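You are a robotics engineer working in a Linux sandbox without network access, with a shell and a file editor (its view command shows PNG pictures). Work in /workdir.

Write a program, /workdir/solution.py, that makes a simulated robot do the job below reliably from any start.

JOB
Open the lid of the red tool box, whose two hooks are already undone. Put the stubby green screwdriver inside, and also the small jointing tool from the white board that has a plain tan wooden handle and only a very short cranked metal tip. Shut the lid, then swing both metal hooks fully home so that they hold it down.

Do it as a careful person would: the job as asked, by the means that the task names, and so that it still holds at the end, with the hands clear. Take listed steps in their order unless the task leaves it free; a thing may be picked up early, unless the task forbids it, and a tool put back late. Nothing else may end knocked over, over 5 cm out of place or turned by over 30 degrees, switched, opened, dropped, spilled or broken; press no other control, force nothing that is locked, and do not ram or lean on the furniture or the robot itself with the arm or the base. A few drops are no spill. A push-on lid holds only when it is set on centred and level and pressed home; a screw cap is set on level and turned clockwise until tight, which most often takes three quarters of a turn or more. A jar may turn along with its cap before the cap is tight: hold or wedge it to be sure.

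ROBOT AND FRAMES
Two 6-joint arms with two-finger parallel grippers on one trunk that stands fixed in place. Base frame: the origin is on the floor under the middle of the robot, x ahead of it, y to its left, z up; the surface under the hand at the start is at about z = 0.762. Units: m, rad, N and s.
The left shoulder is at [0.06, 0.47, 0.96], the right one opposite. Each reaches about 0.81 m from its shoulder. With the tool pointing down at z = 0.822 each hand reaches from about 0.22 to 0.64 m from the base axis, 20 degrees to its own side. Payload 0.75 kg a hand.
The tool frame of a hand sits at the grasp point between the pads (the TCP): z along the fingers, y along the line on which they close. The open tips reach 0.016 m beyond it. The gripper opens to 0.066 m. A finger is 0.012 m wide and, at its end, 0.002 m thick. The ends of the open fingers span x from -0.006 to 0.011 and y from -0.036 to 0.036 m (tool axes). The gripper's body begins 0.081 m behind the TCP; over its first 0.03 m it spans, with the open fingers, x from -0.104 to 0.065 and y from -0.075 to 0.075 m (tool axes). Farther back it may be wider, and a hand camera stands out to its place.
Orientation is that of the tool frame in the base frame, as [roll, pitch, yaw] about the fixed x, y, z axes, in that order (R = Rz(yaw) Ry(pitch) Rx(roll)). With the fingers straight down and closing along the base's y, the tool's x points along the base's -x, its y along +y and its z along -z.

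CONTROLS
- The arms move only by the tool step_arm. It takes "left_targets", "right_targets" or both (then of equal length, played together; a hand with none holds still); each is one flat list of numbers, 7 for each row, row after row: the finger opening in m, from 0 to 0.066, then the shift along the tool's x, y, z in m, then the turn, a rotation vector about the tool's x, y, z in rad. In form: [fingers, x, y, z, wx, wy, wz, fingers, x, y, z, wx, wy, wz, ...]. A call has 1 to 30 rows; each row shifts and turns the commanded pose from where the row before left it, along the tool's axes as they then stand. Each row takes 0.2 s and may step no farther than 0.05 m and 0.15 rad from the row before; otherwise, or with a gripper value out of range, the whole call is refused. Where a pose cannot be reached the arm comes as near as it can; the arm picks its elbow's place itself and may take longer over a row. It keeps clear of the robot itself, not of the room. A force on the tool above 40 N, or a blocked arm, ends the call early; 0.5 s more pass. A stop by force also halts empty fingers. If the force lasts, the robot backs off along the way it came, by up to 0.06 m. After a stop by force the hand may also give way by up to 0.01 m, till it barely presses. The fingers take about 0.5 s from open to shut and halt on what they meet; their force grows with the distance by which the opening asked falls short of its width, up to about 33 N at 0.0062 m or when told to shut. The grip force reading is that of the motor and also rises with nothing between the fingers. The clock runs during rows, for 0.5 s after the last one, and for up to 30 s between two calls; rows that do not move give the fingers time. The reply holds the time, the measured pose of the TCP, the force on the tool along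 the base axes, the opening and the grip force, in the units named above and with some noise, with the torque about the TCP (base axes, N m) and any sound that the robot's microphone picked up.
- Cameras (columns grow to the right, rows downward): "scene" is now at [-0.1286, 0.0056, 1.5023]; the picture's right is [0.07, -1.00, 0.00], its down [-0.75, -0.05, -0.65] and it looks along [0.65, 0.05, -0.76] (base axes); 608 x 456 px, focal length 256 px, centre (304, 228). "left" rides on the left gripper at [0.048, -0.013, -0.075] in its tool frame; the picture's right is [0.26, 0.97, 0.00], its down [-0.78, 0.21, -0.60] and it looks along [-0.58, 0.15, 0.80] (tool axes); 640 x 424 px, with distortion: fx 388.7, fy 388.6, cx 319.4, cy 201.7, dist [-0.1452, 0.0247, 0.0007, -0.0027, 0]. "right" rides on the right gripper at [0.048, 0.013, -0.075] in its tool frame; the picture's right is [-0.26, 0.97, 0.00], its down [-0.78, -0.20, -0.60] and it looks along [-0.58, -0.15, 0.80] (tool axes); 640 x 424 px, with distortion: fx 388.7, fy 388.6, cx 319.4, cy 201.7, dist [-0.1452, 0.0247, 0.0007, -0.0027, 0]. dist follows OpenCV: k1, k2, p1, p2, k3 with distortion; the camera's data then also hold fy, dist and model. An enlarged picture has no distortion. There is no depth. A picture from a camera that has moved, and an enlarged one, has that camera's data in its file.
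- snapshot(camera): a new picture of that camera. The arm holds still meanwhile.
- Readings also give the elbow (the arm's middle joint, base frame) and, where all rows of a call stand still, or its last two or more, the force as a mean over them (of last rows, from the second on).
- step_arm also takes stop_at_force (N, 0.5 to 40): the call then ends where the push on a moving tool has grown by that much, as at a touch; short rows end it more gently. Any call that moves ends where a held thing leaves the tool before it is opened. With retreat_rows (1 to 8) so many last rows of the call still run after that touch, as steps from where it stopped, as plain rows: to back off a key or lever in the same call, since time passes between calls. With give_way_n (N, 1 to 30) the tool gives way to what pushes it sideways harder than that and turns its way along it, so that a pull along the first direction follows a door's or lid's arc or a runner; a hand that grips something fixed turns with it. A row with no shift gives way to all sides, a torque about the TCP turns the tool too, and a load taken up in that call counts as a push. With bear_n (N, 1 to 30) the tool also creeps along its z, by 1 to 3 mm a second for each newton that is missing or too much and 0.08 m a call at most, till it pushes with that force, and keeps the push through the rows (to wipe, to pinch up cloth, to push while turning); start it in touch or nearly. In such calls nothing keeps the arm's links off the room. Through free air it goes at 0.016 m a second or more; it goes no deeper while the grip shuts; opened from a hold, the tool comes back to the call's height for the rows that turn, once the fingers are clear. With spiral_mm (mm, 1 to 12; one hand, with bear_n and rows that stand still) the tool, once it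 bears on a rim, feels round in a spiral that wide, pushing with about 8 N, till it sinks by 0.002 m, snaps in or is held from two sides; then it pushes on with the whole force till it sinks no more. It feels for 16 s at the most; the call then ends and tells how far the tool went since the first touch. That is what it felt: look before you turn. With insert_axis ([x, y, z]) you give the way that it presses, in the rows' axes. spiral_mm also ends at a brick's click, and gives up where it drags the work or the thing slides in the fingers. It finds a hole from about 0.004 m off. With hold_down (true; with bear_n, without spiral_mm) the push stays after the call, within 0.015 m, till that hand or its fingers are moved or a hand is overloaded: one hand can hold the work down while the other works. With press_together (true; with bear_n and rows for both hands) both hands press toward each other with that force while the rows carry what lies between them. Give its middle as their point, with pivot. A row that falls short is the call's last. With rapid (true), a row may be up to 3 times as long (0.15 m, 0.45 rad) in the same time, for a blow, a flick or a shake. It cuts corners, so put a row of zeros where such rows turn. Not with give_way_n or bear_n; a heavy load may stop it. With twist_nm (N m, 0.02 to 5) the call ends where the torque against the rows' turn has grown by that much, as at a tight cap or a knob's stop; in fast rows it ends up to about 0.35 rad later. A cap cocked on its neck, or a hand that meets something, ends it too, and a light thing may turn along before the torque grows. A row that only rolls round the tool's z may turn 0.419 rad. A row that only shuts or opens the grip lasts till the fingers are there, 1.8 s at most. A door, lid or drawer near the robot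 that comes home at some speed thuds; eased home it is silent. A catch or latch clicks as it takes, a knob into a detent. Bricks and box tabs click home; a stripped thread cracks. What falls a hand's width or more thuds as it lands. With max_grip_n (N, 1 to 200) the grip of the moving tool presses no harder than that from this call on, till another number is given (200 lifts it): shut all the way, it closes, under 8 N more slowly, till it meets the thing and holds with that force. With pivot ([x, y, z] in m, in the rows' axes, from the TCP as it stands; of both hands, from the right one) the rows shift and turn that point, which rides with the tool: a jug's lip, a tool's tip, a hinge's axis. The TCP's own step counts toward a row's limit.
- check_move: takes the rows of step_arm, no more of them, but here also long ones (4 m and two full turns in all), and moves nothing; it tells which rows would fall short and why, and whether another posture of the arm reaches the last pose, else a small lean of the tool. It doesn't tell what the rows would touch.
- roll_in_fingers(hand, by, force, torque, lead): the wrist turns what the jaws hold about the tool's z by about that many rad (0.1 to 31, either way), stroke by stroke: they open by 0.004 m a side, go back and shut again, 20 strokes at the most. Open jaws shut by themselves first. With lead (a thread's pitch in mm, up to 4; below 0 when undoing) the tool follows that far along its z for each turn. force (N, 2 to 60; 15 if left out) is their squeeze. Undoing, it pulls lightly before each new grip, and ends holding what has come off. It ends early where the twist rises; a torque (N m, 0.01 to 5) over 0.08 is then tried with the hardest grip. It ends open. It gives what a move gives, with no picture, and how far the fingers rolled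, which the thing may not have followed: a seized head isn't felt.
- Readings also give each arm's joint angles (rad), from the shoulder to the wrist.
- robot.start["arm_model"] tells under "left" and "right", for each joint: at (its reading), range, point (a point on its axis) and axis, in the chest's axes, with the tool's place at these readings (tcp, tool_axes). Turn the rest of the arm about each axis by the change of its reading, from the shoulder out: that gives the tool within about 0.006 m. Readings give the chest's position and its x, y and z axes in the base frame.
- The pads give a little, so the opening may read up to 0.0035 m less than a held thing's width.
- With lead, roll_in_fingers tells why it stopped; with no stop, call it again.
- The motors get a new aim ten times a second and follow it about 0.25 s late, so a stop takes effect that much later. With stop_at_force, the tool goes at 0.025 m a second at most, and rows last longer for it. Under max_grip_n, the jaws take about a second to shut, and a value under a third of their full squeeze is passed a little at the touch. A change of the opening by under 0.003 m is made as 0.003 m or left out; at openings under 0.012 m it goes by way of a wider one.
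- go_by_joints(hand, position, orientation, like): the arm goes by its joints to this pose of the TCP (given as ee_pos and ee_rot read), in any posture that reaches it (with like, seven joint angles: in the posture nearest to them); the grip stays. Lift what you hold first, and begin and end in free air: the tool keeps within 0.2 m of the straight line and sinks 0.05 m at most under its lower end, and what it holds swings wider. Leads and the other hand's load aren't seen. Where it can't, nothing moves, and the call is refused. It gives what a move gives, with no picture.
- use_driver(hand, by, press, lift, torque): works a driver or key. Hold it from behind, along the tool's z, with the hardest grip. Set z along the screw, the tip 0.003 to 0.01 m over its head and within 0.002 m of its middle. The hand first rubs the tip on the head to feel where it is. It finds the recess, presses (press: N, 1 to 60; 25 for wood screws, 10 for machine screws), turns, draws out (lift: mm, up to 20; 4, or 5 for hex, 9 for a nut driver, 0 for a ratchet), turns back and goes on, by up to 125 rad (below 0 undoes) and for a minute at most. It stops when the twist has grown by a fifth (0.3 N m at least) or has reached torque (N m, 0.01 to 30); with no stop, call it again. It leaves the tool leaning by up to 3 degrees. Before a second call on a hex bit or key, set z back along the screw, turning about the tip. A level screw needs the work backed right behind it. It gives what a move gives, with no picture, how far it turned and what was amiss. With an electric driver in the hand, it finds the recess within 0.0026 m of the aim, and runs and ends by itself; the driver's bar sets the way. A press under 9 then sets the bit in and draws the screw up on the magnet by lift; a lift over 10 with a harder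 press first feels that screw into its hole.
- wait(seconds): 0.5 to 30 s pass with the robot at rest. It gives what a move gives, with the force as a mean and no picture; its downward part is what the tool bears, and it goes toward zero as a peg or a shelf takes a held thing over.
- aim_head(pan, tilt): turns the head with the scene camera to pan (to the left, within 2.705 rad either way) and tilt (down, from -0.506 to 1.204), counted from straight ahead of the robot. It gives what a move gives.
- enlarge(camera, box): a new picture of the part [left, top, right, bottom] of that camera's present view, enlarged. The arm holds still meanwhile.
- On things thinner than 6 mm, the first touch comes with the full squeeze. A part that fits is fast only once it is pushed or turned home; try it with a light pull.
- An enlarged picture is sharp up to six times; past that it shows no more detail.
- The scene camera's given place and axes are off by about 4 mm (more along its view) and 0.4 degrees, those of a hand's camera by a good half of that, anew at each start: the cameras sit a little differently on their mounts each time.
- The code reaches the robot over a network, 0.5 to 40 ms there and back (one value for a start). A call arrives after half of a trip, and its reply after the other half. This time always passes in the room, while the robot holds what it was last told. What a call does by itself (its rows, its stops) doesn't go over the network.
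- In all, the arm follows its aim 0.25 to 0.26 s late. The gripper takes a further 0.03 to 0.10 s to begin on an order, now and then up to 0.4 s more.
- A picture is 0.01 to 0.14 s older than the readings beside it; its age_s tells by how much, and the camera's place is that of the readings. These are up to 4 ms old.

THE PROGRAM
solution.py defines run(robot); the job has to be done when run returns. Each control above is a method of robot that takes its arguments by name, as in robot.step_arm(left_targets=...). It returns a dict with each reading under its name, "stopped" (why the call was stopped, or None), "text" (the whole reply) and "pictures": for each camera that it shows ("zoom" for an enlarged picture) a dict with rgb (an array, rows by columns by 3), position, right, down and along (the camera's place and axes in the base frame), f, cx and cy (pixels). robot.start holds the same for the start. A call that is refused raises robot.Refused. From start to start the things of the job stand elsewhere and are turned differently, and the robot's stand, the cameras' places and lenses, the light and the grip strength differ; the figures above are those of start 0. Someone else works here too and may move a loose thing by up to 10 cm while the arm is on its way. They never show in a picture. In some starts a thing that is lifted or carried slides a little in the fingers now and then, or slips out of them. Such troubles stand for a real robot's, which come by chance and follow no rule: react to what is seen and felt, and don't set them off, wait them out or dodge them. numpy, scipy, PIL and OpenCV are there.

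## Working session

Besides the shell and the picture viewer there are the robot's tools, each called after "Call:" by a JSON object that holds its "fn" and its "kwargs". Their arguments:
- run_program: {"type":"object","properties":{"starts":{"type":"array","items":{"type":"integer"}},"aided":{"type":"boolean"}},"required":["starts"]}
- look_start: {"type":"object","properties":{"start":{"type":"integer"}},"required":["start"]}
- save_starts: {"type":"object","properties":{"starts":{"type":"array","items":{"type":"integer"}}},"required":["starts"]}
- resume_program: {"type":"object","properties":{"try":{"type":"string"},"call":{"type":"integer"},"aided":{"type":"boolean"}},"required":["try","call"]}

Start 0 reads:
clock: 0.0
left_ee_pos: [0.3018, 0.1862, 1.1061]
left_ee_rot: [3.131, -0.007, 3.14]
left_force: [-0.2, 0.6, 0.9]
left_torque: [-0.01, 0.03, -0.04]
left_grip_width: 0.066
left_grasp_force: 0.0
left_joint angles: [0.866, 0.068, 0.0, 1.335, 0.0, 1.752, 0.864]
left_elbow: [0.1121, 0.409, 1.2551]
right_ee_pos: [0.2667, -0.1146, 1.1064]
right_ee_rot: [-3.133, -0.005, -3.142]
right_force: [-0.1, 0.0, 0.6]
right_torque: [0.04, 0.01, -0.01]
right_grip_width: 0.066
right_grasp_force: 0.0
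right_joint angles: [1.044, 0.209, 0.0, 1.143, 0.0, 1.801, 1.042]
right_elbow: [0.1202, -0.3659, 1.2411]
chest position: [0.0001, 0.0001, 0.96]
chest axes: [[1.0, -0.0002, 0.0], [0.0002, 1.0, 0.0], [0.0, 0.0, 1.0]]
head pan, tilt: [0.07, 0.859]
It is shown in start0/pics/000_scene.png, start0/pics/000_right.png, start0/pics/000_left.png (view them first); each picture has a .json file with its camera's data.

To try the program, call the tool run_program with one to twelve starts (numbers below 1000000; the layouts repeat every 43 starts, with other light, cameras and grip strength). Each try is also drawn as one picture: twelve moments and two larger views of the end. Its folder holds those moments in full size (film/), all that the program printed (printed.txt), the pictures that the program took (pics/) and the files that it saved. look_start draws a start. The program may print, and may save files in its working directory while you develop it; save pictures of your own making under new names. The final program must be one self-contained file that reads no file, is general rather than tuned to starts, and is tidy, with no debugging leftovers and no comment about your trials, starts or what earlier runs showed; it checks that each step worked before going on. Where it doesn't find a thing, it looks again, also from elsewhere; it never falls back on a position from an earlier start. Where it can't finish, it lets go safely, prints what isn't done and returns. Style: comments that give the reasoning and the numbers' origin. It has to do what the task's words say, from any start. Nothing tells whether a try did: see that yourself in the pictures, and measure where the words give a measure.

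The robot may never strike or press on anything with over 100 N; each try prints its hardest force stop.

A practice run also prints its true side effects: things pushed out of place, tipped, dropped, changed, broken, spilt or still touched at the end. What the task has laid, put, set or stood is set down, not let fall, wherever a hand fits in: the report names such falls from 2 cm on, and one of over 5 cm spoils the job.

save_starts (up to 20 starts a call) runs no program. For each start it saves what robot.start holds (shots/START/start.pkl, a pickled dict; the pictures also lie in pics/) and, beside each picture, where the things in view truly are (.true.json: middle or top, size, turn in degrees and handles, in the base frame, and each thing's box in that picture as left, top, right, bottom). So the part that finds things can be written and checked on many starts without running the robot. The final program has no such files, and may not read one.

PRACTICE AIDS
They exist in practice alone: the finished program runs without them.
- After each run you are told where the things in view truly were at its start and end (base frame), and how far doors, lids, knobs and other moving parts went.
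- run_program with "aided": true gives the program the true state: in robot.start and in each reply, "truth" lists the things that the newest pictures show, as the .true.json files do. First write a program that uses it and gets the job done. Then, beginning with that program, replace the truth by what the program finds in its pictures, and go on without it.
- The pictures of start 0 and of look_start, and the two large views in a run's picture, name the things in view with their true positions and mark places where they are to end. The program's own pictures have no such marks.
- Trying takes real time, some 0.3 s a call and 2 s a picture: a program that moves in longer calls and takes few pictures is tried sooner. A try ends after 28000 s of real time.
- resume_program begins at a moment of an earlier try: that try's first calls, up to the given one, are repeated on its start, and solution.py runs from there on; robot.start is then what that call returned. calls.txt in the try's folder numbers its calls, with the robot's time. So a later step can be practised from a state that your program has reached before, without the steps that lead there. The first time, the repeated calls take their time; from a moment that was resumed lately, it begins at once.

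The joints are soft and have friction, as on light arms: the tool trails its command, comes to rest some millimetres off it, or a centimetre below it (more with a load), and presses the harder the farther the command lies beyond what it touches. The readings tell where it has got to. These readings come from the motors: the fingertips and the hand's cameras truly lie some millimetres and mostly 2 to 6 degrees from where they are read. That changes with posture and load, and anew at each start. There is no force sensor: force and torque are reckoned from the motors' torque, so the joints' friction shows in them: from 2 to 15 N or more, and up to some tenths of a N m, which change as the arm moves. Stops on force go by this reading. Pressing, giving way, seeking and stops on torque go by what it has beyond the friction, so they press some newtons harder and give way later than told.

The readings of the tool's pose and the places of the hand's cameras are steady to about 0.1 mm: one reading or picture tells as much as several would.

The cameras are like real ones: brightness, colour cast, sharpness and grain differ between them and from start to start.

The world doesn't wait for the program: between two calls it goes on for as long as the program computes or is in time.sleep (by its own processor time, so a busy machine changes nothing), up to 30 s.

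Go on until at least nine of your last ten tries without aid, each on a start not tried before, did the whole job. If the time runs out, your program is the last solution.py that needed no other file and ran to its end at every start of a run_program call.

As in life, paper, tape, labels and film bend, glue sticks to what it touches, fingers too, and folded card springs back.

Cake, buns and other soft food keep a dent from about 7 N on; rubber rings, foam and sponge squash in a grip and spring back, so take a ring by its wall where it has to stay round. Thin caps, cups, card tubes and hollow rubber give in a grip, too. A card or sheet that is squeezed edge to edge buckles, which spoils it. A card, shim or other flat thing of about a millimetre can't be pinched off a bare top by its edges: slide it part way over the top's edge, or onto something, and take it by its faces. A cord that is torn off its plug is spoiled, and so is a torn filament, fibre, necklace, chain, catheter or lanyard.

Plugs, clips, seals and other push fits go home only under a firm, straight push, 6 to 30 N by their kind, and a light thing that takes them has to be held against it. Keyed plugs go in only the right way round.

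```bash
cd /workdir; ls -laR . | head -50; cat start0/pics/*.json; nproc; free -g; python3 -c "import numpy, scipy, cv2, PIL; print(numpy.__version__, scipy.__version__, cv2.__version__, PIL.__version__)"; pip list 2>/dev/null
```

```text
.:
total 16
drwxr-xr-x  4 agent agent 4096 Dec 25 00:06 .
drwxr-xr-x 22 root  root  4096 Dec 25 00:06 ..
drwxr-xr-x  2 agent agent 4096 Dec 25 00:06 pics
drwxr-xr-x  3 agent agent 4096 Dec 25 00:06 start0

./pics:
total 8
drwxr-xr-x 2 agent agent 4096 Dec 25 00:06 .
drwxr-xr-x 4 agent agent 4096 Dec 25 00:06 ..

./start0:
total 12
drwxr-xr-x 3 agent agent 4096 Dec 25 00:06 .
drwxr-xr-x 4 agent agent 4096 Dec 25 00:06 ..
drwxr-xr-x 2 agent agent 4096 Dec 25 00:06 pics

./start0/pics:
total 1136
drwxr-xr-x 2 agent agent   4096 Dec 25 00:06 .
drwxr-xr-x 3 agent agent   4096 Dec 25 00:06 ..
-rw-r--r-- 1 agent agent    277 Jan  1  1970 000_left.json
-rw-r--r-- 1 agent agent 386333 Jan  1  1970 000_left.png
-rw-r--r-- 1 agent agent    279 Jan  1  1970 000_right.json
-rw-r--r-- 1 agent agent 337642 Jan  1  1970 000_right.png
-rw-r--r-- 1 agent agent    199 Jan  1  1970 000_scene.json
-rw-r--r-- 1 agent agent 410393 Jan  1  1970 000_scene.png
{"position": [0.2559, 0.1732, 1.1825], "right": [-0.2556, 0.9667, 0.0112], "down": [0.7796, 0.1993, 0.5938], "along": [0.5718, 0.1605, -0.8045], "f": 388.7, "cx": 319.4, "cy": 201.7, "fy": 388.6, "dist": [-0.1452, 0.0247, 0.0007, -0.0027, 0], "model": "radial", "age_s": 0.041}{"position": [0.2196, -0.1011, 1.1818], "right": [0.2544, 0.967, -0.0098], "down": [0.7782, -0.1987, 0.5958], "along": [0.5743, -0.1592, -0.8031], "f": 388.7, "cx": 319.4, "cy": 201.7, "fy": 388.6, "dist": [-0.1452, 0.0247, 0.0007, -0.0027, 0], "model": "radial", "age_s": 0.038}{"position": [-0.1286, 0.0056, 1.5023], "right": [0.0699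, -0.9976, 0.0], "down": [-0.7548, -0.0529, -0.6538], "along": [0.6522, 0.0457, -0.7566], "f": 255.9, "cx": 304.0, "cy": 228.0, "age_s": 0.032}2
               total        used        free      shared  buff/cache   available
Mem:               3           0           3           0           0           3
Swap:              0           0           0
2.3.5 1.16.1 4.12.0 12.3.0
```

View /workdir/start0/pics/000_scene.png

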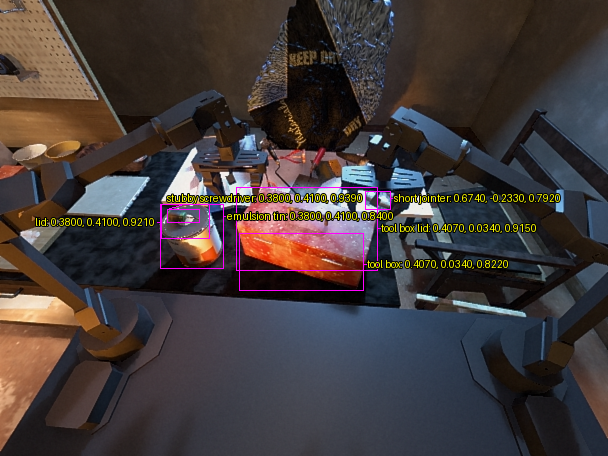

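View /workdir/start0/pics/000_right.png

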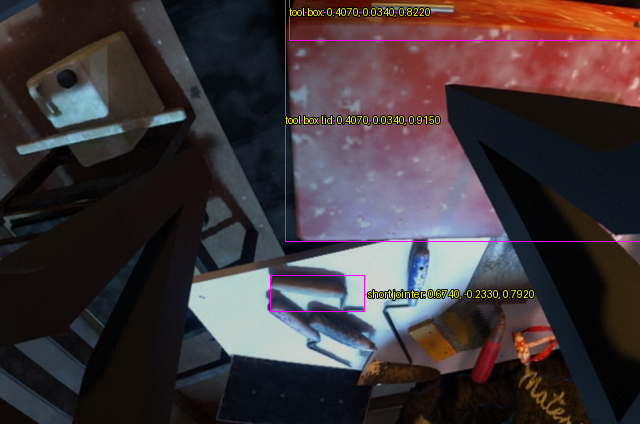

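View /workdir/start0/pics/000_left.png

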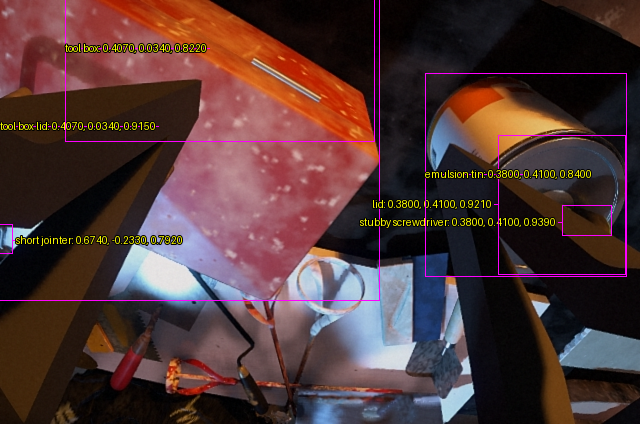

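Call:
{"fn": "save_starts", "kwargs": {"starts": [0,1,2,3,4,5,6,7,8,9,10,11,12,13,14,15,16,17,18,19]}}

```text
shots/0: start.pkl, pics/000_scene.true.json, pics/000_right.true.json, pics/000_left.true.json
shots/1: start.pkl, pics/000_scene.true.json, pics/000_right.true.json, pics/000_left.true.json
shots/2: start.pkl, pics/000_scene.true.json, pics/000_right.true.json, pics/000_left.true.json
shots/3: start.pkl, pics/000_scene.true.json, pics/000_right.true.json, pics/000_left.true.json
shots/4: start.pkl, pics/000_scene.true.json, pics/000_right.true.json, pics/000_left.true.json
shots/5: start.pkl, pics/000_scene.true.json, pics/000_right.true.json, pics/000_left.true.json
shots/6: start.pkl, pics/000_scene.true.json, pics/000_right.true.json, pics/000_left.true.json
shots/7: start.pkl, pics/000_scene.true.json, pics/000_right.true.json, pics/000_left.true.json
shots/8: start.pkl, pics/000_scene.true.json, pics/000_right.true.json, pics/000_left.true.json
shots/9: start.pkl, pics/000_scene.true.json, pics/000_right.true.json, pics/000_left.true.json
shots/10: start.pkl, pics/000_scene.true.json, pics/000_right.true.json, pics/000_left.true.json
shots/11: start.pkl, pics/000_scene.true.json, pics/000_right.true.json, pics/000_left.true.json
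shots/12: start.pkl, pics/000_scene.true.json, pics/000_right.true.json, pics/000_left.true.json
shots/13: start.pkl, pics/000_scene.true.json, pics/000_right.true.json, pics/000_left.true.json
shots/14: start.pkl, pics/000_scene.true.json, pics/000_right.true.json, pics/000_left.true.json
shots/15: start.pkl, pics/000_scene.true.json, pics/000_right.true.json, pics/000_left.true.json
shots/16: start.pkl, pics/000_scene.true.json, pics/000_right.true.json, pics/000_left.true.json
shots/17: start.pkl, pics/000_scene.true.json, pics/000_right.true.json, pics/000_left.true.json
shots/18: start.pkl, pics/000_scene.true.json, pics/000_right.true.json, pics/000_left.true.json
shots/19: start.pkl, pics/000_scene.true.json, pics/000_right.true.json, pics/000_left.true.json
```

Call:
{"fn": "look_start", "kwargs": {"start": 1}}

```text
clock: 0.0
left_ee_pos: [0.2841, 0.0605, 1.1057]
left_ee_rot: [3.131, -0.005, 3.14]
left_force: [-0.1, 1.9, -1.4]
left_torque: [-0.03, 0.03, 0.02]
left_grip_width: 0.0661
left_grasp_force: 0.1
left_joint angles: [1.07, 0.464, 0.0, 0.754, 0.0, 1.936, 1.066]
left_elbow: [0.1502, 0.3049, 1.2021]
right_ee_pos: [0.338, -0.2469, 1.1072]
right_ee_rot: [-3.135, -0.005, -3.14]
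right_force: [1.1, -0.2, 0.4]
right_torque: [-0.04, 0.02, 0.03]
right_grip_width: 0.0661
right_grasp_force: 0.1
right_joint angles: [0.677, 0.009, 0.0, 1.405, 0.0, 1.738, 0.674]
right_elbow: [0.1079, -0.4309, 1.2599]
chest position: [-0.0002, -0.0001, 0.9601]
chest axes: [[1.0, 0.0, 0.0], [0.0, 1.0, 0.0], [0.0, 0.0, 1.0]]
head pan, tilt: [-0.024, 0.888]
pictures: runs/002_start1/pics/000_scene.png, runs/002_start1/pics/000_right.png, runs/002_start1/pics/000_left.png
```

Call:
{"fn": "save_starts", "kwargs": {"starts": [20,21,22,23,24,25,26,27,28,29,30,31,32,33,34,35,36,37,38,39]}}

```text
shots/20: start.pkl, pics/000_scene.true.json, pics/000_right.true.json, pics/000_left.true.json
shots/21: start.pkl, pics/000_scene.true.json, pics/000_right.true.json, pics/000_left.true.json
shots/22: start.pkl, pics/000_scene.true.json, pics/000_right.true.json, pics/000_left.true.json
shots/23: start.pkl, pics/000_scene.true.json, pics/000_right.true.json, pics/000_left.true.json
shots/24: start.pkl, pics/000_scene.true.json, pics/000_right.true.json, pics/000_left.true.json
shots/25: start.pkl, pics/000_scene.true.json, pics/000_right.true.json, pics/000_left.true.json
shots/26: start.pkl, pics/000_scene.true.json, pics/000_right.true.json, pics/000_left.true.json
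shots/27: start.pkl, pics/000_scene.true.json, pics/000_right.true.json, pics/000_left.true.json
shots/28: start.pkl, pics/000_scene.true.json, pics/000_right.true.json, pics/000_left.true.json
shots/29: start.pkl, pics/000_scene.true.json, pics/000_right.true.json, pics/000_left.true.json
shots/30: start.pkl, pics/000_scene.true.json, pics/000_right.true.json, pics/000_left.true.json
shots/31: start.pkl, pics/000_scene.true.json, pics/000_right.true.json, pics/000_left.true.json
shots/32: start.pkl, pics/000_scene.true.json, pics/000_right.true.json, pics/000_left.true.json
shots/33: start.pkl, pics/000_scene.true.json, pics/000_right.true.json, pics/000_left.true.json
shots/34: start.pkl, pics/000_scene.true.json, pics/000_right.true.json, pics/000_left.true.json
shots/35: start.pkl, pics/000_scene.true.json, pics/000_right.true.json, pics/000_left.true.json
shots/36: start.pkl, pics/000_scene.true.json, pics/000_right.true.json, pics/000_left.true.json
shots/37: start.pkl, pics/000_scene.true.json, pics/000_right.true.json, pics/000_left.true.json
shots/38: start.pkl, pics/000_scene.true.json, pics/000_right.true.json, pics/000_left.true.json
shots/39: start.pkl, pics/000_scene.true.json, pics/000_right.true.json, pics/000_left.true.json
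```

Call:
{"fn": "save_starts", "kwargs": {"starts": [40,41,42]}}

```text
shots/40: start.pkl, pics/000_scene.true.json, pics/000_right.true.json, pics/000_left.true.json
shots/41: start.pkl, pics/000_scene.true.json, pics/000_right.true.json, pics/000_left.true.json
shots/42: start.pkl, pics/000_scene.true.json, pics/000_right.true.json, pics/000_left.true.json
```

```bash
cd /workdir; ls shots/0 shots/0/pics; cat shots/0/pics/000_scene.true.json; echo; cat shots/1/pics/000_scene.true.json; python3 -c "
import pickle
d=pickle.load(open('shots/0/start.pkl','rb'))
for k,v in d.items():
    if k=='pictures':
        for c,p in v.items(): print(c,{kk:(vv.shape if kk=='rgb' else vv) for kk,vv in p.items()})
    else: print(k,repr(v))
"
```

```text
shots/0:
pics
start.pkl

shots/0/pics:
000_left.json
000_left.png
000_left.true.json
000_right.json
000_right.png
000_right.true.json
000_scene.json
000_scene.png
000_scene.true.json
{"time_s": 0.0, "things": [{"name": "tool box lid", "centre": [0.407, 0.034, 0.915], "handles": [[0.407, 0.034, 0.956]], "moves": "turns", "axis": [-0.29, -0.96, 0.0], "pivot": [0.314, 0.062, 0.882], "now": -0.0, "shut_open": [0.0, 105.0], "box": [236, 187, 377, 270]}, {"name": "stubby screwdriver", "centre": [0.38, 0.41, 0.939], "size": [0.095, 0.036, 0.033], "yaw": -90.0, "tilt": 0, "foot_top_z": [0.923, 0.956], "handles": [[0.38, 0.436, 0.939]], "box": [167, 209, 199, 222]}, {"name": "tool box", "centre": [0.407, 0.034, 0.822], "size": [0.4, 0.19, 0.12], "yaw": 73.0, "tilt": 0, "foot_top_z": [0.762, 0.882], "box": [239, 233, 363, 290]}, {"name": "short jointer", "centre": [0.674, -0.233, 0.792], "size": [0.156, 0.081, 0.026], "yaw": 67.0, "tilt": 2, "foot_top_z": [0.776, 0.807], "box": [365, 191, 390, 209]}, {"name": "lid", "centre": [0.38, 0.41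, 0.921], "size": [0.147, 0.147, 0.004], "yaw": -90.0, "tilt": 0, "foot_top_z": [0.92, 0.923], "box": [161, 204, 209, 238]}, {"name": "emulsion tin", "centre": [0.38, 0.41, 0.84], "size": [0.148, 0.148, 0.157], "yaw": -90.0, "tilt": 0, "foot_top_z": [0.762, 0.919], "box": [160, 204, 223, 268]}]}
{"time_s": 0.0, "things": [{"name": "tool box lid", "centre": [0.354, -0.129, 0.915], "handles": [[0.354, -0.129, 0.956]], "moves": "turns", "axis": [-0.01, -1.0, 0.0], "pivot": [0.257, -0.128, 0.882], "now": -0.0, "shut_open": [0.0, 105.0], "box": [270, 195, 441, 266]}, {"name": "stubby screwdriver", "centre": [0.38, 0.21, 0.939], "size": [0.095, 0.036, 0.033], "yaw": -90.0, "tilt": 0, "foot_top_z": [0.923, 0.956], "handles": [[0.38, 0.236, 0.939]], "box": [197, 206, 236, 220]}, {"name": "tool box", "centre": [0.354, -0.129, 0.822], "size": [0.4, 0.19, 0.12], "yaw": 90.0, "tilt": 0, "foot_top_z": [0.762, 0.882], "box": [272, 261, 435, 287]}, {"name": "short jointer", "centre": [0.674, -0.433, 0.792], "size": [0.156, 0.081, 0.026], "yaw": 67.0, "tilt": 2, "foot_top_z": [0.776, 0.807], "box": [407, 167, 444, 188]}, {"name": "right tool box hook", "centre": [0.459, 0.013, 0.869], "handles": [[0.469, 0.029, 0.879]], "moves": "turns", "axis": [-1.0, 0.01, 0.0], "pivot": [0.456, -0.02, 0.854], "now": 50.3, "shut_open": [0.0, 80.0]}, {"name": "left tool box hook", "centre": [0.457, -0.272, 0.869], "handles": [[0.467, -0.289, 0.879]], "moves": "turns", "axis": [1.0, -0.01, 0.0], "pivot": [0.454, -0.24, 0.854], "now": 50.3, "shut_open": [0.0, 80.0]}, {"name": "lid", "centre": [0.38, 0.21, 0.921], "size": [0.147, 0.147, 0.004], "yaw": -90.0, "tilt": 0, "foot_top_z": [0.92, 0.923], "box": [189, 197, 246, 239]}, {"name": "emulsion tin", "centre": [0.38, 0.21, 0.84], "size": [0.148, 0.148, 0.157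], "yaw": -90.0, "tilt": 0, "foot_top_z": [0.762, 0.919], "box": [188, 197, 255, 275]}, {"name": "tan rag", "centre": [0.563, -0.213, 0.765], "corners": [[0.59, -0.302, 0.767], [0.588, -0.122, 0.769], [0.51, -0.182, 0.763], [0.509, -0.244, 0.763]], "top_z": 0.775, "own_corners": [[0.588, -0.122, 0.769], [0.509, -0.244, 0.763], [0.59, -0.302, 0.767], [0.51, -0.182, 0.763]], "lies_open": 0.62}]}stopped None
text 'clock: 0.0\nleft_ee_pos: [0.3018, 0.1862, 1.1061]\nleft_ee_rot: [3.131, -0.007, 3.14]\nleft_force: [-0.2, 0.6, 0.9]\nleft_torque: [-0.01, 0.03, -0.04]\nleft_grip_width: 0.066\nleft_grasp_force: 0.0\nleft_joint angles: [0.866, 0.068, 0.0, 1.335, 0.0, 1.752, 0.864]\nleft_elbow: [0.1121, 0.409, 1.2551]\nright_ee_pos: [0.2667, -0.1146, 1.1064]\nright_ee_rot: [-3.133, -0.005, -3.142]\nright_force: [-0.1, 0.0, 0.6]\nright_torque: [0.04, 0.01, -0.01]\nright_grip_width: 0.066\nright_grasp_force: 0.0\nright_joint angles: [1.044, 0.209, 0.0, 1.143, 0.0, 1.801, 1.042]\nright_elbow: [0.1202, -0.3659, 1.2411]\nchest position: [0.0001, 0.0001, 0.96]\nchest axes: [[1.0, -0.0002, 0.0], [0.0002, 1.0, 0.0], [0.0, 0.0, 1.0]]\nhead pan, tilt: [0.07, 0.859]'
clock 0.0
left_ee_pos [0.3018, 0.1862, 1.1061]
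left_ee_rot [3.131, -0.007, 3.14]
left_force [-0.2, 0.6, 0.9]
left_torque [-0.01, 0.03, -0.04]
left_grip_width 0.066
left_grasp_force 0.0
left_joint angles [0.866, 0.068, 0.0, 1.335, 0.0, 1.752, 0.864]
left_elbow [0.1121, 0.409, 1.2551]
right_ee_pos [0.2667, -0.1146, 1.1064]
right_ee_rot [-3.133, -0.005, -3.142]
right_force [-0.1, 0.0, 0.6]
right_torque [0.04, 0.01, -0.01]
right_grip_width 0.066
right_grasp_force 0.0
right_joint angles [1.044, 0.209, 0.0, 1.143, 0.0, 1.801, 1.042]
right_elbow [0.1202, -0.3659, 1.2411]
chest position [0.0001, 0.0001, 0.96]
chest axes [[1.0, -0.0002, 0.0], [0.0002, 1.0, 0.0], [0.0, 0.0, 1.0]]
head pan, tilt [0.07, 0.859]
scene {'position': array([-0.1286,  0.0056,  1.5023]), 'right': array([ 0.0699, -0.9976,  0.    ]), 'down': array([-0.7548, -0.0529, -0.6538]), 'along': array([ 0.6522,  0.0457, -0.7566]), 'f': 255.9, 'cx': 304.0, 'cy': 228.0, 'age_s': 0.032, 'rgb': (456, 608, 3)}
right {'position': array([ 0.2196, -0.1011,  1.1818]), 'right': array([ 0.2544,  0.967 , -0.0098]), 'down': array([ 0.7782, -0.1987,  0.5958]), 'along': array([ 0.5743, -0.1592, -0.8031]), 'f': 388.7, 'cx': 319.4, 'cy': 201.7, 'fy': 388.6, 'dist': array([-0.1452,  0.0247,  0.0007, -0.0027,  0.    ]), 'model': 'radial', 'age_s': 0.038, 'rgb': (424, 640, 3)}
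left {'position': array([0.2559, 0.1732, 1.1825]), 'right': array([-0.2556,  0.9667,  0.0112]), 'down': array([0.7796, 0.1993, 0.5938]), 'along': array([ 0.5718,  0.1605, -0.8045]), 'f': 388.7, 'cx': 319.4, 'cy': 201.7, 'fy': 388.6, 'dist': array([-0.1452,  0.0247,  0.0007, -0.0027,  0.    ]), 'model': 'radial', 'age_s': 0.041, 'rgb': (424, 640, 3)}
arm_model {'left': {'at': [0.86533, 0.06737, 0.0, 1.33483, 0.0, 1.75249, 0.86359], 'range': [[-3.05433, 3.05433], [-1.81514, 1.22173], [0.0, 0.0], [0.03491, 3.10669], [-3.05433, 3.05433], [-1.8326, 2.19911], [-3.05433, 3.05433]], 'point': [[0.06, 0.47, -0.048], [0.06, 0.47, 0.0], [0.06, 0.47, 0.0], [0.1116, 0.4094, 0.2953], [0.2395, 0.2593, 0.3289], [0.3034, 0.1843, 0.3457], [0.3025, 0.1853, 0.241]], 'axis': [[0.0, 0.0, -1.0], [0.7613, 0.6484, 0.0], [0.0, 0.0, 0.0], [0.7613, 0.6484, 0.0], [-0.6392, 0.7505, -0.1679], [0.7613, 0.6484, 0.0], [0.0084, -0.0099, 0.9999]], 'slides': [False, False, False, False, False, False, False], 'tcp': [0.3018, 0.1862, 0.146], 'tool_axes': [[-1.0, 0.0009, 0.0076], [0.001, 1.0, 0.0099], [-0.0076, 0.0099, -0.9999]]}, 'right': {'at': [1.04406, 0.20892, 0.0, 1.14284, 0.00035, 1.80083, 1.04249], 'range': [[-3.05433, 3.05433], [-1.81514, 1.22173], [0.0, 0.0], [0.03491, 3.10669], [-3.05433, 3.05433], [-1.8326, 2.19911], [-3.05433, 3.05433]], 'point': [[0.06, -0.47, -0.0481], [0.06, -0.47, 0.0], [0.06, -0.47, 0.0], [0.1206, -0.3659, 0.2811], [0.2187, -0.1971, 0.3246], [0.2678, -0.1127, 0.3463], [0.2672, -0.1137, 0.2416]], 'axis': [[0.0, 0.0, 1.0], [-0.8645, 0.5027, 0.0], [0.0, 0.0, 0.0], [-0.8645, 0.5027, 0.0], [0.4907, 0.8438, 0.2173], [-0.8645, 0.5026, 0.0004], [-0.0059, -0.0094, -0.9999]], 'slides': [False, False, False, False, False, False, False], 'tcp': [0.2667, -0.1146, 0.1466], 'tool_axes': [[-1.0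, -0.0009, 0.0051], [-0.001, 1.0, -0.0094], [-0.0051, -0.0094, -0.9999]]}}
```

```bash
cd /workdir; cat > tab.py <<'E'
import json,glob,pickle
for s in range(43):
    th={}
    for c in ['scene','left','right']:
        for t in json.load(open(f'shots/{s}/pics/000_{c}.true.json'))['things']:
            th[t['name']]=t
    d=pickle.load(open(f'shots/{s}/start.pkl','rb'))
    b=th.get('tool box',{});l=th.get('tool box lid',{});sd=th.get('stubby screwdriver',{});j=th.get('short jointer',{})
    hk=[(k[:1],v['now']) for k,v in th.items() if 'hook' in k]
    others=[k for k in th if k not in('tool box','tool box lid','stubby screwdriver','short jointer','lid','emulsion tin') and 'hook' not in k]
    print(s,'box',b.get('centre'),b.get('yaw'),b.get('size'),'piv',l.get('pivot'),'sd',sd.get('centre'),sd.get('yaw'),'j',j.get('centre'),j.get('yaw'),hk,others,d['left_ee_pos'],d['right_ee_pos'])
E
python3 tab.py
```

```text
0 box [0.407, 0.034, 0.822] 73.0 [0.4, 0.19, 0.12] piv [0.314, 0.062, 0.882] sd [0.38, 0.41, 0.939] -90.0 j [0.674, -0.233, 0.792] 67.0 [] [] [0.3018, 0.1862, 1.1061] [0.2667, -0.1146, 1.1064]
1 box [0.354, -0.129, 0.822] 90.0 [0.4, 0.19, 0.12] piv [0.257, -0.128, 0.882] sd [0.38, 0.21, 0.939] -90.0 j [0.674, -0.433, 0.792] 67.0 [('r', 50.3), ('l', 50.3)] ['tan rag'] [0.2841, 0.0605, 1.1057] [0.338, -0.2469, 1.1072]
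2 box [0.449, 0.042, 0.822] -89.0 [0.4, 0.19, 0.12] piv [0.545, 0.044, 0.884] sd [0.38, 0.41, 0.939] -90.0 j [0.674, -0.233, 0.792] 67.0 [('r', 50.2), ('l', 50.9)] [] [0.308, 0.1748, 1.1064] [0.2762, -0.0873, 1.1055]
3 box [0.38, -0.142, 0.822] -84.0 [0.4, 0.19, 0.12] piv [0.477, -0.132, 0.882] sd [0.38, 0.26, 0.939] -90.0 j [0.674, -0.383, 0.792] 67.0 [('r', 50.3), ('l', 50.3)] [] [0.2877, 0.0439, 1.1047] [0.2785, -0.2189, 1.1289]
4 box [0.388, -0.139, 0.822] 69.0 [0.4, 0.19, 0.12] piv [0.298, -0.104, 0.882] sd [0.38, 0.21, 0.939] -90.0 j [0.674, -0.433, 0.792] 67.0 [('l', 50.3)] [] [0.3005, 0.4698, 1.1431] [0.3073, -0.2837, 1.1467]
5 box [0.358, -0.041, 0.822] -107.0 [0.4, 0.19, 0.12] piv [0.451, -0.069, 0.882] sd [0.38, 0.31, 0.939] -90.0 j [0.674, -0.333, 0.792] 67.0 [('r', 50.3), ('l', 50.3)] [] [0.2649, 0.1192, 1.1061] [0.2701, -0.1055, 1.1311]
6 box [0.415, -0.211, 0.822] 127.0 [0.4, 0.19, 0.12] piv [0.337, -0.269, 0.883] sd [0.43, 0.16, 0.939] -90.0 j [0.724, -0.483, 0.792] 67.0 [] [] [0.3965, 0.4701, 1.1014] [0.3626, -0.379, 1.1073]
7 box [0.378, -0.105, 0.822] -95.0 [0.4, 0.19, 0.12] piv [0.475, -0.114, 0.882] sd [0.38, 0.31, 0.939] -90.0 j [0.674, -0.333, 0.792] 67.0 [('r', 50.3), ('l', 50.3)] ['tan rag'] [0.2804, 0.0766, 1.1051] [0.3403, -0.2437, 1.1062]
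8 box [0.377, -0.083, 0.822] -92.0 [0.4, 0.19, 0.12] piv [0.474, -0.086, 0.882] sd [0.38, 0.31, 0.939] -90.0 j [0.674, -0.333, 0.792] 67.0 [('r', 50.3), ('l', 50.3)] [] [0.2793, 0.0803, 1.127] [0.2758, -0.2226, 1.1439]
9 box [0.356, -0.088, 0.822] -96.0 [0.4, 0.19, 0.12] piv [0.452, -0.098, 0.882] sd [0.38, 0.31, 0.939] -90.0 j [0.674, -0.333, 0.792] 67.0 [('r', 50.3), ('l', 50.3)] ['tan rag'] [0.2883, 0.0383, 1.1051] [0.2957, -0.1952, 1.1073]
10 box [0.376, 0.058, 0.822] 51.0 [0.4, 0.19, 0.12] piv [0.3, 0.119, 0.882] sd [0.38, 0.36, 0.939] -90.0 j [0.674, -0.283, 0.792] 67.0 [] [] [0.2645, 0.1193, 1.1063] [0.3965, -0.4697, 1.103]
11 box [0.384, 0.049, 0.822] -78.0 [0.4, 0.19, 0.12] piv [0.479, 0.07, 0.882] sd [0.38, 0.41, 0.939] -90.0 j [0.674, -0.233, 0.792] 67.0 [('r', 50.3), ('l', 50.3)] [] [0.3019, 0.1852, 1.1062] [0.274, -0.0957, 1.1061]
12 box [0.407, -0.103, 0.822] -115.0 [0.4, 0.19, 0.12] piv [0.495, -0.144, 0.883] sd [0.38, 0.31, 0.939] -90.0 j [0.674, -0.333, 0.792] 67.0 [('r', 50.4), ('l', 50.2)] [] [0.2787, 0.0814, 1.1057] [0.3141, -0.1632, 1.1065]
13 box [0.443, -0.073, 0.822] 85.0 [0.4, 0.19, 0.12] piv [0.346, -0.064, 0.882] sd [0.38, 0.31, 0.939] -90.0 j [0.674, -0.333, 0.792] 67.0 [] [] [0.2702, 0.1058, 1.1061] [0.2998, -0.1893, 1.1067]
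14 box [0.325, -0.052, 0.822] -89.0 [0.4, 0.19, 0.12] piv [0.422, -0.051, 0.882] sd [0.38, 0.31, 0.939] -90.0 j [0.674, -0.333, 0.792] 67.0 [('r', 50.3), ('l', 50.3)] ['tan rag'] [0.2714, 0.1019, 1.1055] [0.3367, -0.2486, 1.107]
15 box [0.404, -0.068, 0.822] 103.0 [0.4, 0.19, 0.12] piv [0.31, -0.09, 0.882] sd [0.38, 0.31, 0.939] -90.0 j [0.674, -0.333, 0.792] 67.0 [] [] [0.2805, 0.0747, 1.1051] [0.3035, -0.1829, 1.107]
16 box [0.393, -0.154, 0.822] -61.0 [0.4, 0.19, 0.12] piv [0.478, -0.107, 0.883] sd [0.38, 0.26, 0.939] -90.0 j [0.674, -0.383, 0.792] 67.0 [('r', 50.0), ('l', 50.8)] [] [0.3004, 0.4704, 1.1583] [0.2926, -0.299, 1.1794]
17 box [0.387, -0.084, 0.822] -98.0 [0.4, 0.19, 0.12] piv [0.483, -0.097, 0.882] sd [0.38, 0.31, 0.939] -90.0 j [0.674, -0.333, 0.792] 67.0 [('r', 50.3), ('l', 50.3)] [] [0.2841, 0.061, 1.1057] [0.2929, -0.1994, 1.1069]
18 box [0.436, -0.023, 0.822] -88.0 [0.4, 0.19, 0.12] piv [0.533, -0.019, 0.883] sd [0.38, 0.31, 0.939] -90.0 j [0.674, -0.333, 0.792] 67.0 [('r', 50.0), ('l', 50.9)] [] [0.2737, 0.098, 1.1055] [0.315, -0.1629, 1.1058]
19 box [0.373, -0.114, 0.822] -96.0 [0.4, 0.19, 0.12] piv [0.469, -0.125, 0.882] sd [0.38, 0.31, 0.939] -90.0 j [0.674, -0.333, 0.792] 67.0 [('r', 50.3), ('l', 50.3)] [] [0.3005, 0.4698, 1.1522] [0.2861, -0.2093, 1.1562]
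20 box [0.446, -0.123, 0.822] 103.0 [0.4, 0.19, 0.12] piv [0.351, -0.144, 0.882] sd [0.48, 0.21, 0.939] -90.0 j [0.774, -0.433, 0.792] 67.0 [] [] [0.2881, 0.0356, 1.1054] [0.2973, -0.1923, 1.1065]
21 box [0.412, -0.232, 0.822] 69.0 [0.4, 0.19, 0.12] piv [0.321, -0.198, 0.882] sd [0.38, 0.11, 0.939] -90.0 j [0.674, -0.533, 0.792] 67.0 [('l', 50.3)] [] [0.3006, 0.4698, 1.1576] [0.2961, -0.4135, 1.1972]
22 box [0.365, -0.04, 0.822] -109.0 [0.4, 0.19, 0.12] piv [0.457, -0.072, 0.882] sd [0.38, 0.31, 0.939] -90.0 j [0.674, -0.333, 0.792] 67.0 [('r', 50.3), ('l', 50.3)] ['tan rag'] [0.2632, 0.1226, 1.106] [0.316, -0.1612, 1.1069]
23 box [0.366, -0.136, 0.822] 69.0 [0.4, 0.19, 0.12] piv [0.276, -0.101, 0.882] sd [0.38, 0.21, 0.939] -90.0 j [0.674, -0.433, 0.792] 67.0 [('r', 50.3), ('l', 50.3)] ['tan rag'] [0.397, 0.4703, 1.1248] [0.3631, -0.3725, 1.1292]
24 box [0.411, -0.056, 0.823] -73.0 [0.4, 0.19, 0.12] piv [0.503, -0.027, 0.884] sd [0.38, 0.26, 0.939] -90.0 j [0.674, -0.383, 0.792] 67.0 [('r', 50.0), ('l', 50.4)] ['tan rag'] [0.2778, 0.0837, 1.1056] [0.3614, -0.2808, 1.1071]
25 box [0.445, -0.15, 0.822] 80.0 [0.4, 0.19, 0.12] piv [0.349, -0.133, 0.882] sd [0.38, 0.21, 0.939] -90.0 j [0.674, -0.433, 0.792] 67.0 [('l', 50.1)] [] [0.3967, 0.4703, 1.1028] [0.3797, -0.3198, 1.1071]
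26 box [0.434, -0.039, 0.822] -92.0 [0.4, 0.19, 0.12] piv [0.531, -0.042, 0.883] sd [0.38, 0.31, 0.939] -90.0 j [0.674, -0.333, 0.792] 67.0 [('r', 50.0), ('l', 50.7)] [] [0.2764, 0.0895, 1.1063] [0.3065, -0.1784, 1.1419]
27 box [0.406, -0.111, 0.822] -79.0 [0.4, 0.19, 0.12] piv [0.501, -0.092, 0.883] sd [0.38, 0.26, 0.939] -90.0 j [0.674, -0.383, 0.792] 67.0 [('r', 50.3), ('l', 51.1)] [] [0.2834, 0.0634, 1.1052] [0.3161, -0.2747, 1.1076]
28 box [0.391, -0.041, 0.822] -100.0 [0.4, 0.19, 0.12] piv [0.487, -0.058, 0.882] sd [0.38, 0.31, 0.939] -90.0 j [0.674, -0.333, 0.792] 67.0 [('r', 50.3), ('l', 50.3)] [] [0.2824, 0.0674, 1.1048] [0.2652, -0.1179, 1.1064]
29 box [0.407, -0.062, 0.822] 98.0 [0.4, 0.19, 0.12] piv [0.311, -0.076, 0.882] sd [0.38, 0.31, 0.939] -90.0 j [0.674, -0.333, 0.792] 67.0 [] [] [0.2811, 0.0751, 1.1057] [0.3117, -0.168, 1.107]
30 box [0.32, -0.05, 0.822] -89.0 [0.4, 0.19, 0.12] piv [0.417, -0.049, 0.882] sd [0.38, 0.26, 0.939] -90.0 j [0.674, -0.383, 0.792] 67.0 [('r', 50.3), ('l', 50.3)] ['tan rag'] [0.2866, 0.0456, 1.1056] [0.309, -0.1725, 1.1064]
31 box [0.416, 0.043, 0.822] -95.0 [0.4, 0.19, 0.12] piv [0.513, 0.034, 0.882] sd [0.38, 0.41, 0.939] -90.0 j [0.674, -0.233, 0.792] 67.0 [('r', 50.3), ('l', 50.3)] [] [0.2927, 0.1998, 1.1065] [0.2814, -0.0698, 1.1052]
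32 box [0.345, -0.066, 0.822] -74.0 [0.4, 0.19, 0.12] piv [0.438, -0.039, 0.882] sd [0.38, 0.31, 0.939] -90.0 j [0.674, -0.333, 0.792] 67.0 [('r', 50.3), ('l', 50.3)] ['tan rag'] [0.278, 0.085, 1.1053] [0.2947, -0.1972, 1.1071]
33 box [0.361, -0.089, 0.822] -67.0 [0.4, 0.19, 0.12] piv [0.45, -0.052, 0.882] sd [0.38, 0.31, 0.939] -90.0 j [0.674, -0.333, 0.792] 67.0 [('r', 50.3), ('l', 50.3)] [] [0.3975, 0.4703, 1.1343] [0.2935, -0.1993, 1.1392]
34 box [0.365, -0.082, 0.822] 112.0 [0.4, 0.19, 0.12] piv [0.275, -0.119, 0.883] sd [0.38, 0.26, 0.939] -90.0 j [0.674, -0.383, 0.792] 67.0 [('r', 50.2)] [] [0.2785, 0.0825, 1.106] [0.2899, -0.2042, 1.1078]
35 box [0.419, -0.084, 0.822] 101.0 [0.4, 0.19, 0.12] piv [0.323, -0.102, 0.882] sd [0.38, 0.31, 0.939] -90.0 j [0.674, -0.333, 0.792] 67.0 [] [] [0.2803, 0.0762, 1.1049] [0.2923, -0.2007, 1.1068]
36 box [0.36, 0.052, 0.822] 73.0 [0.4, 0.19, 0.12] piv [0.267, 0.081, 0.882] sd [0.38, 0.41, 0.939] -90.0 j [0.674, -0.233, 0.792] 67.0 [('l', 50.3)] ['tan rag'] [0.3154, 0.1619, 1.1065] [0.2812, -0.0718, 1.1054]
37 box [0.358, 0.018, 0.822] -106.0 [0.4, 0.19, 0.12] piv [0.451, -0.008, 0.882] sd [0.38, 0.36, 0.939] -90.0 j [0.674, -0.283, 0.792] 67.0 [('r', 50.3), ('l', 50.3)] ['tan rag'] [0.2606, 0.1277, 1.106] [0.284, -0.0603, 1.1053]
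38 box [0.373, -0.072, 0.822] -89.0 [0.4, 0.19, 0.12] piv [0.47, -0.07, 0.882] sd [0.38, 0.26, 0.939] -90.0 j [0.674, -0.383, 0.792] 67.0 [('r', 50.3), ('l', 50.3)] [] [0.289, 0.0314, 1.105] [0.2991, -0.1896, 1.1065]
39 box [0.413, -0.161, 0.822] 110.0 [0.4, 0.19, 0.12] piv [0.322, -0.194, 0.882] sd [0.38, 0.26, 0.939] -90.0 j [0.674, -0.383, 0.792] 67.0 [] [] [0.2863, 0.0488, 1.1053] [0.2936, -0.1983, 1.1067]
40 box [0.417, -0.069, 0.822] 81.0 [0.4, 0.19, 0.12] piv [0.321, -0.053, 0.882] sd [0.38, 0.31, 0.939] -90.0 j [0.674, -0.333, 0.792] 67.0 [] [] [0.2847, 0.06, 1.1051] [0.289, -0.2052, 1.1069]
41 box [0.39, 0.016, 0.822] -79.0 [0.4, 0.19, 0.12] piv [0.485, 0.035, 0.882] sd [0.38, 0.41, 0.939] -90.0 j [0.674, -0.233, 0.792] 67.0 [('r', 50.3), ('l', 50.3)] [] [0.2635, 0.1215, 1.1061] [0.2698, -0.1066, 1.1059]
42 box [0.347, -0.074, 0.822] -96.0 [0.4, 0.19, 0.12] piv [0.443, -0.084, 0.882] sd [0.38, 0.31, 0.939] -90.0 j [0.674, -0.333, 0.792] 67.0 [('r', 50.3), ('l', 50.3)] ['tan rag'] [0.2861, 0.051, 1.1055] [0.2958, -0.1946, 1.1065]
```

```bash
cd /workdir; mkdir -p view; python3 -c "
import pickle,numpy as np,cv2
for k in range(0,43,12):
    ims=[]
    for s in range(k,k+12):
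        if s<43:
            im=pickle.load(open(f'shots/{s}/start.pkl','rb'))['pictures']['scene']['rgb'][60:330,80:560].copy()
            cv2.putText(im,str(s),(5,20),0,0.7,(255,255,0),2)
        else: im=np.zeros_like(ims[0])
        ims.append(im)
    m=np.vstack([np.hstack(ims[i:i+3]) for i in range(0,12,3)])
    cv2.imwrite(f'view/m{k}.png',m[...,::-1])
"
```

```text
(no output)
```

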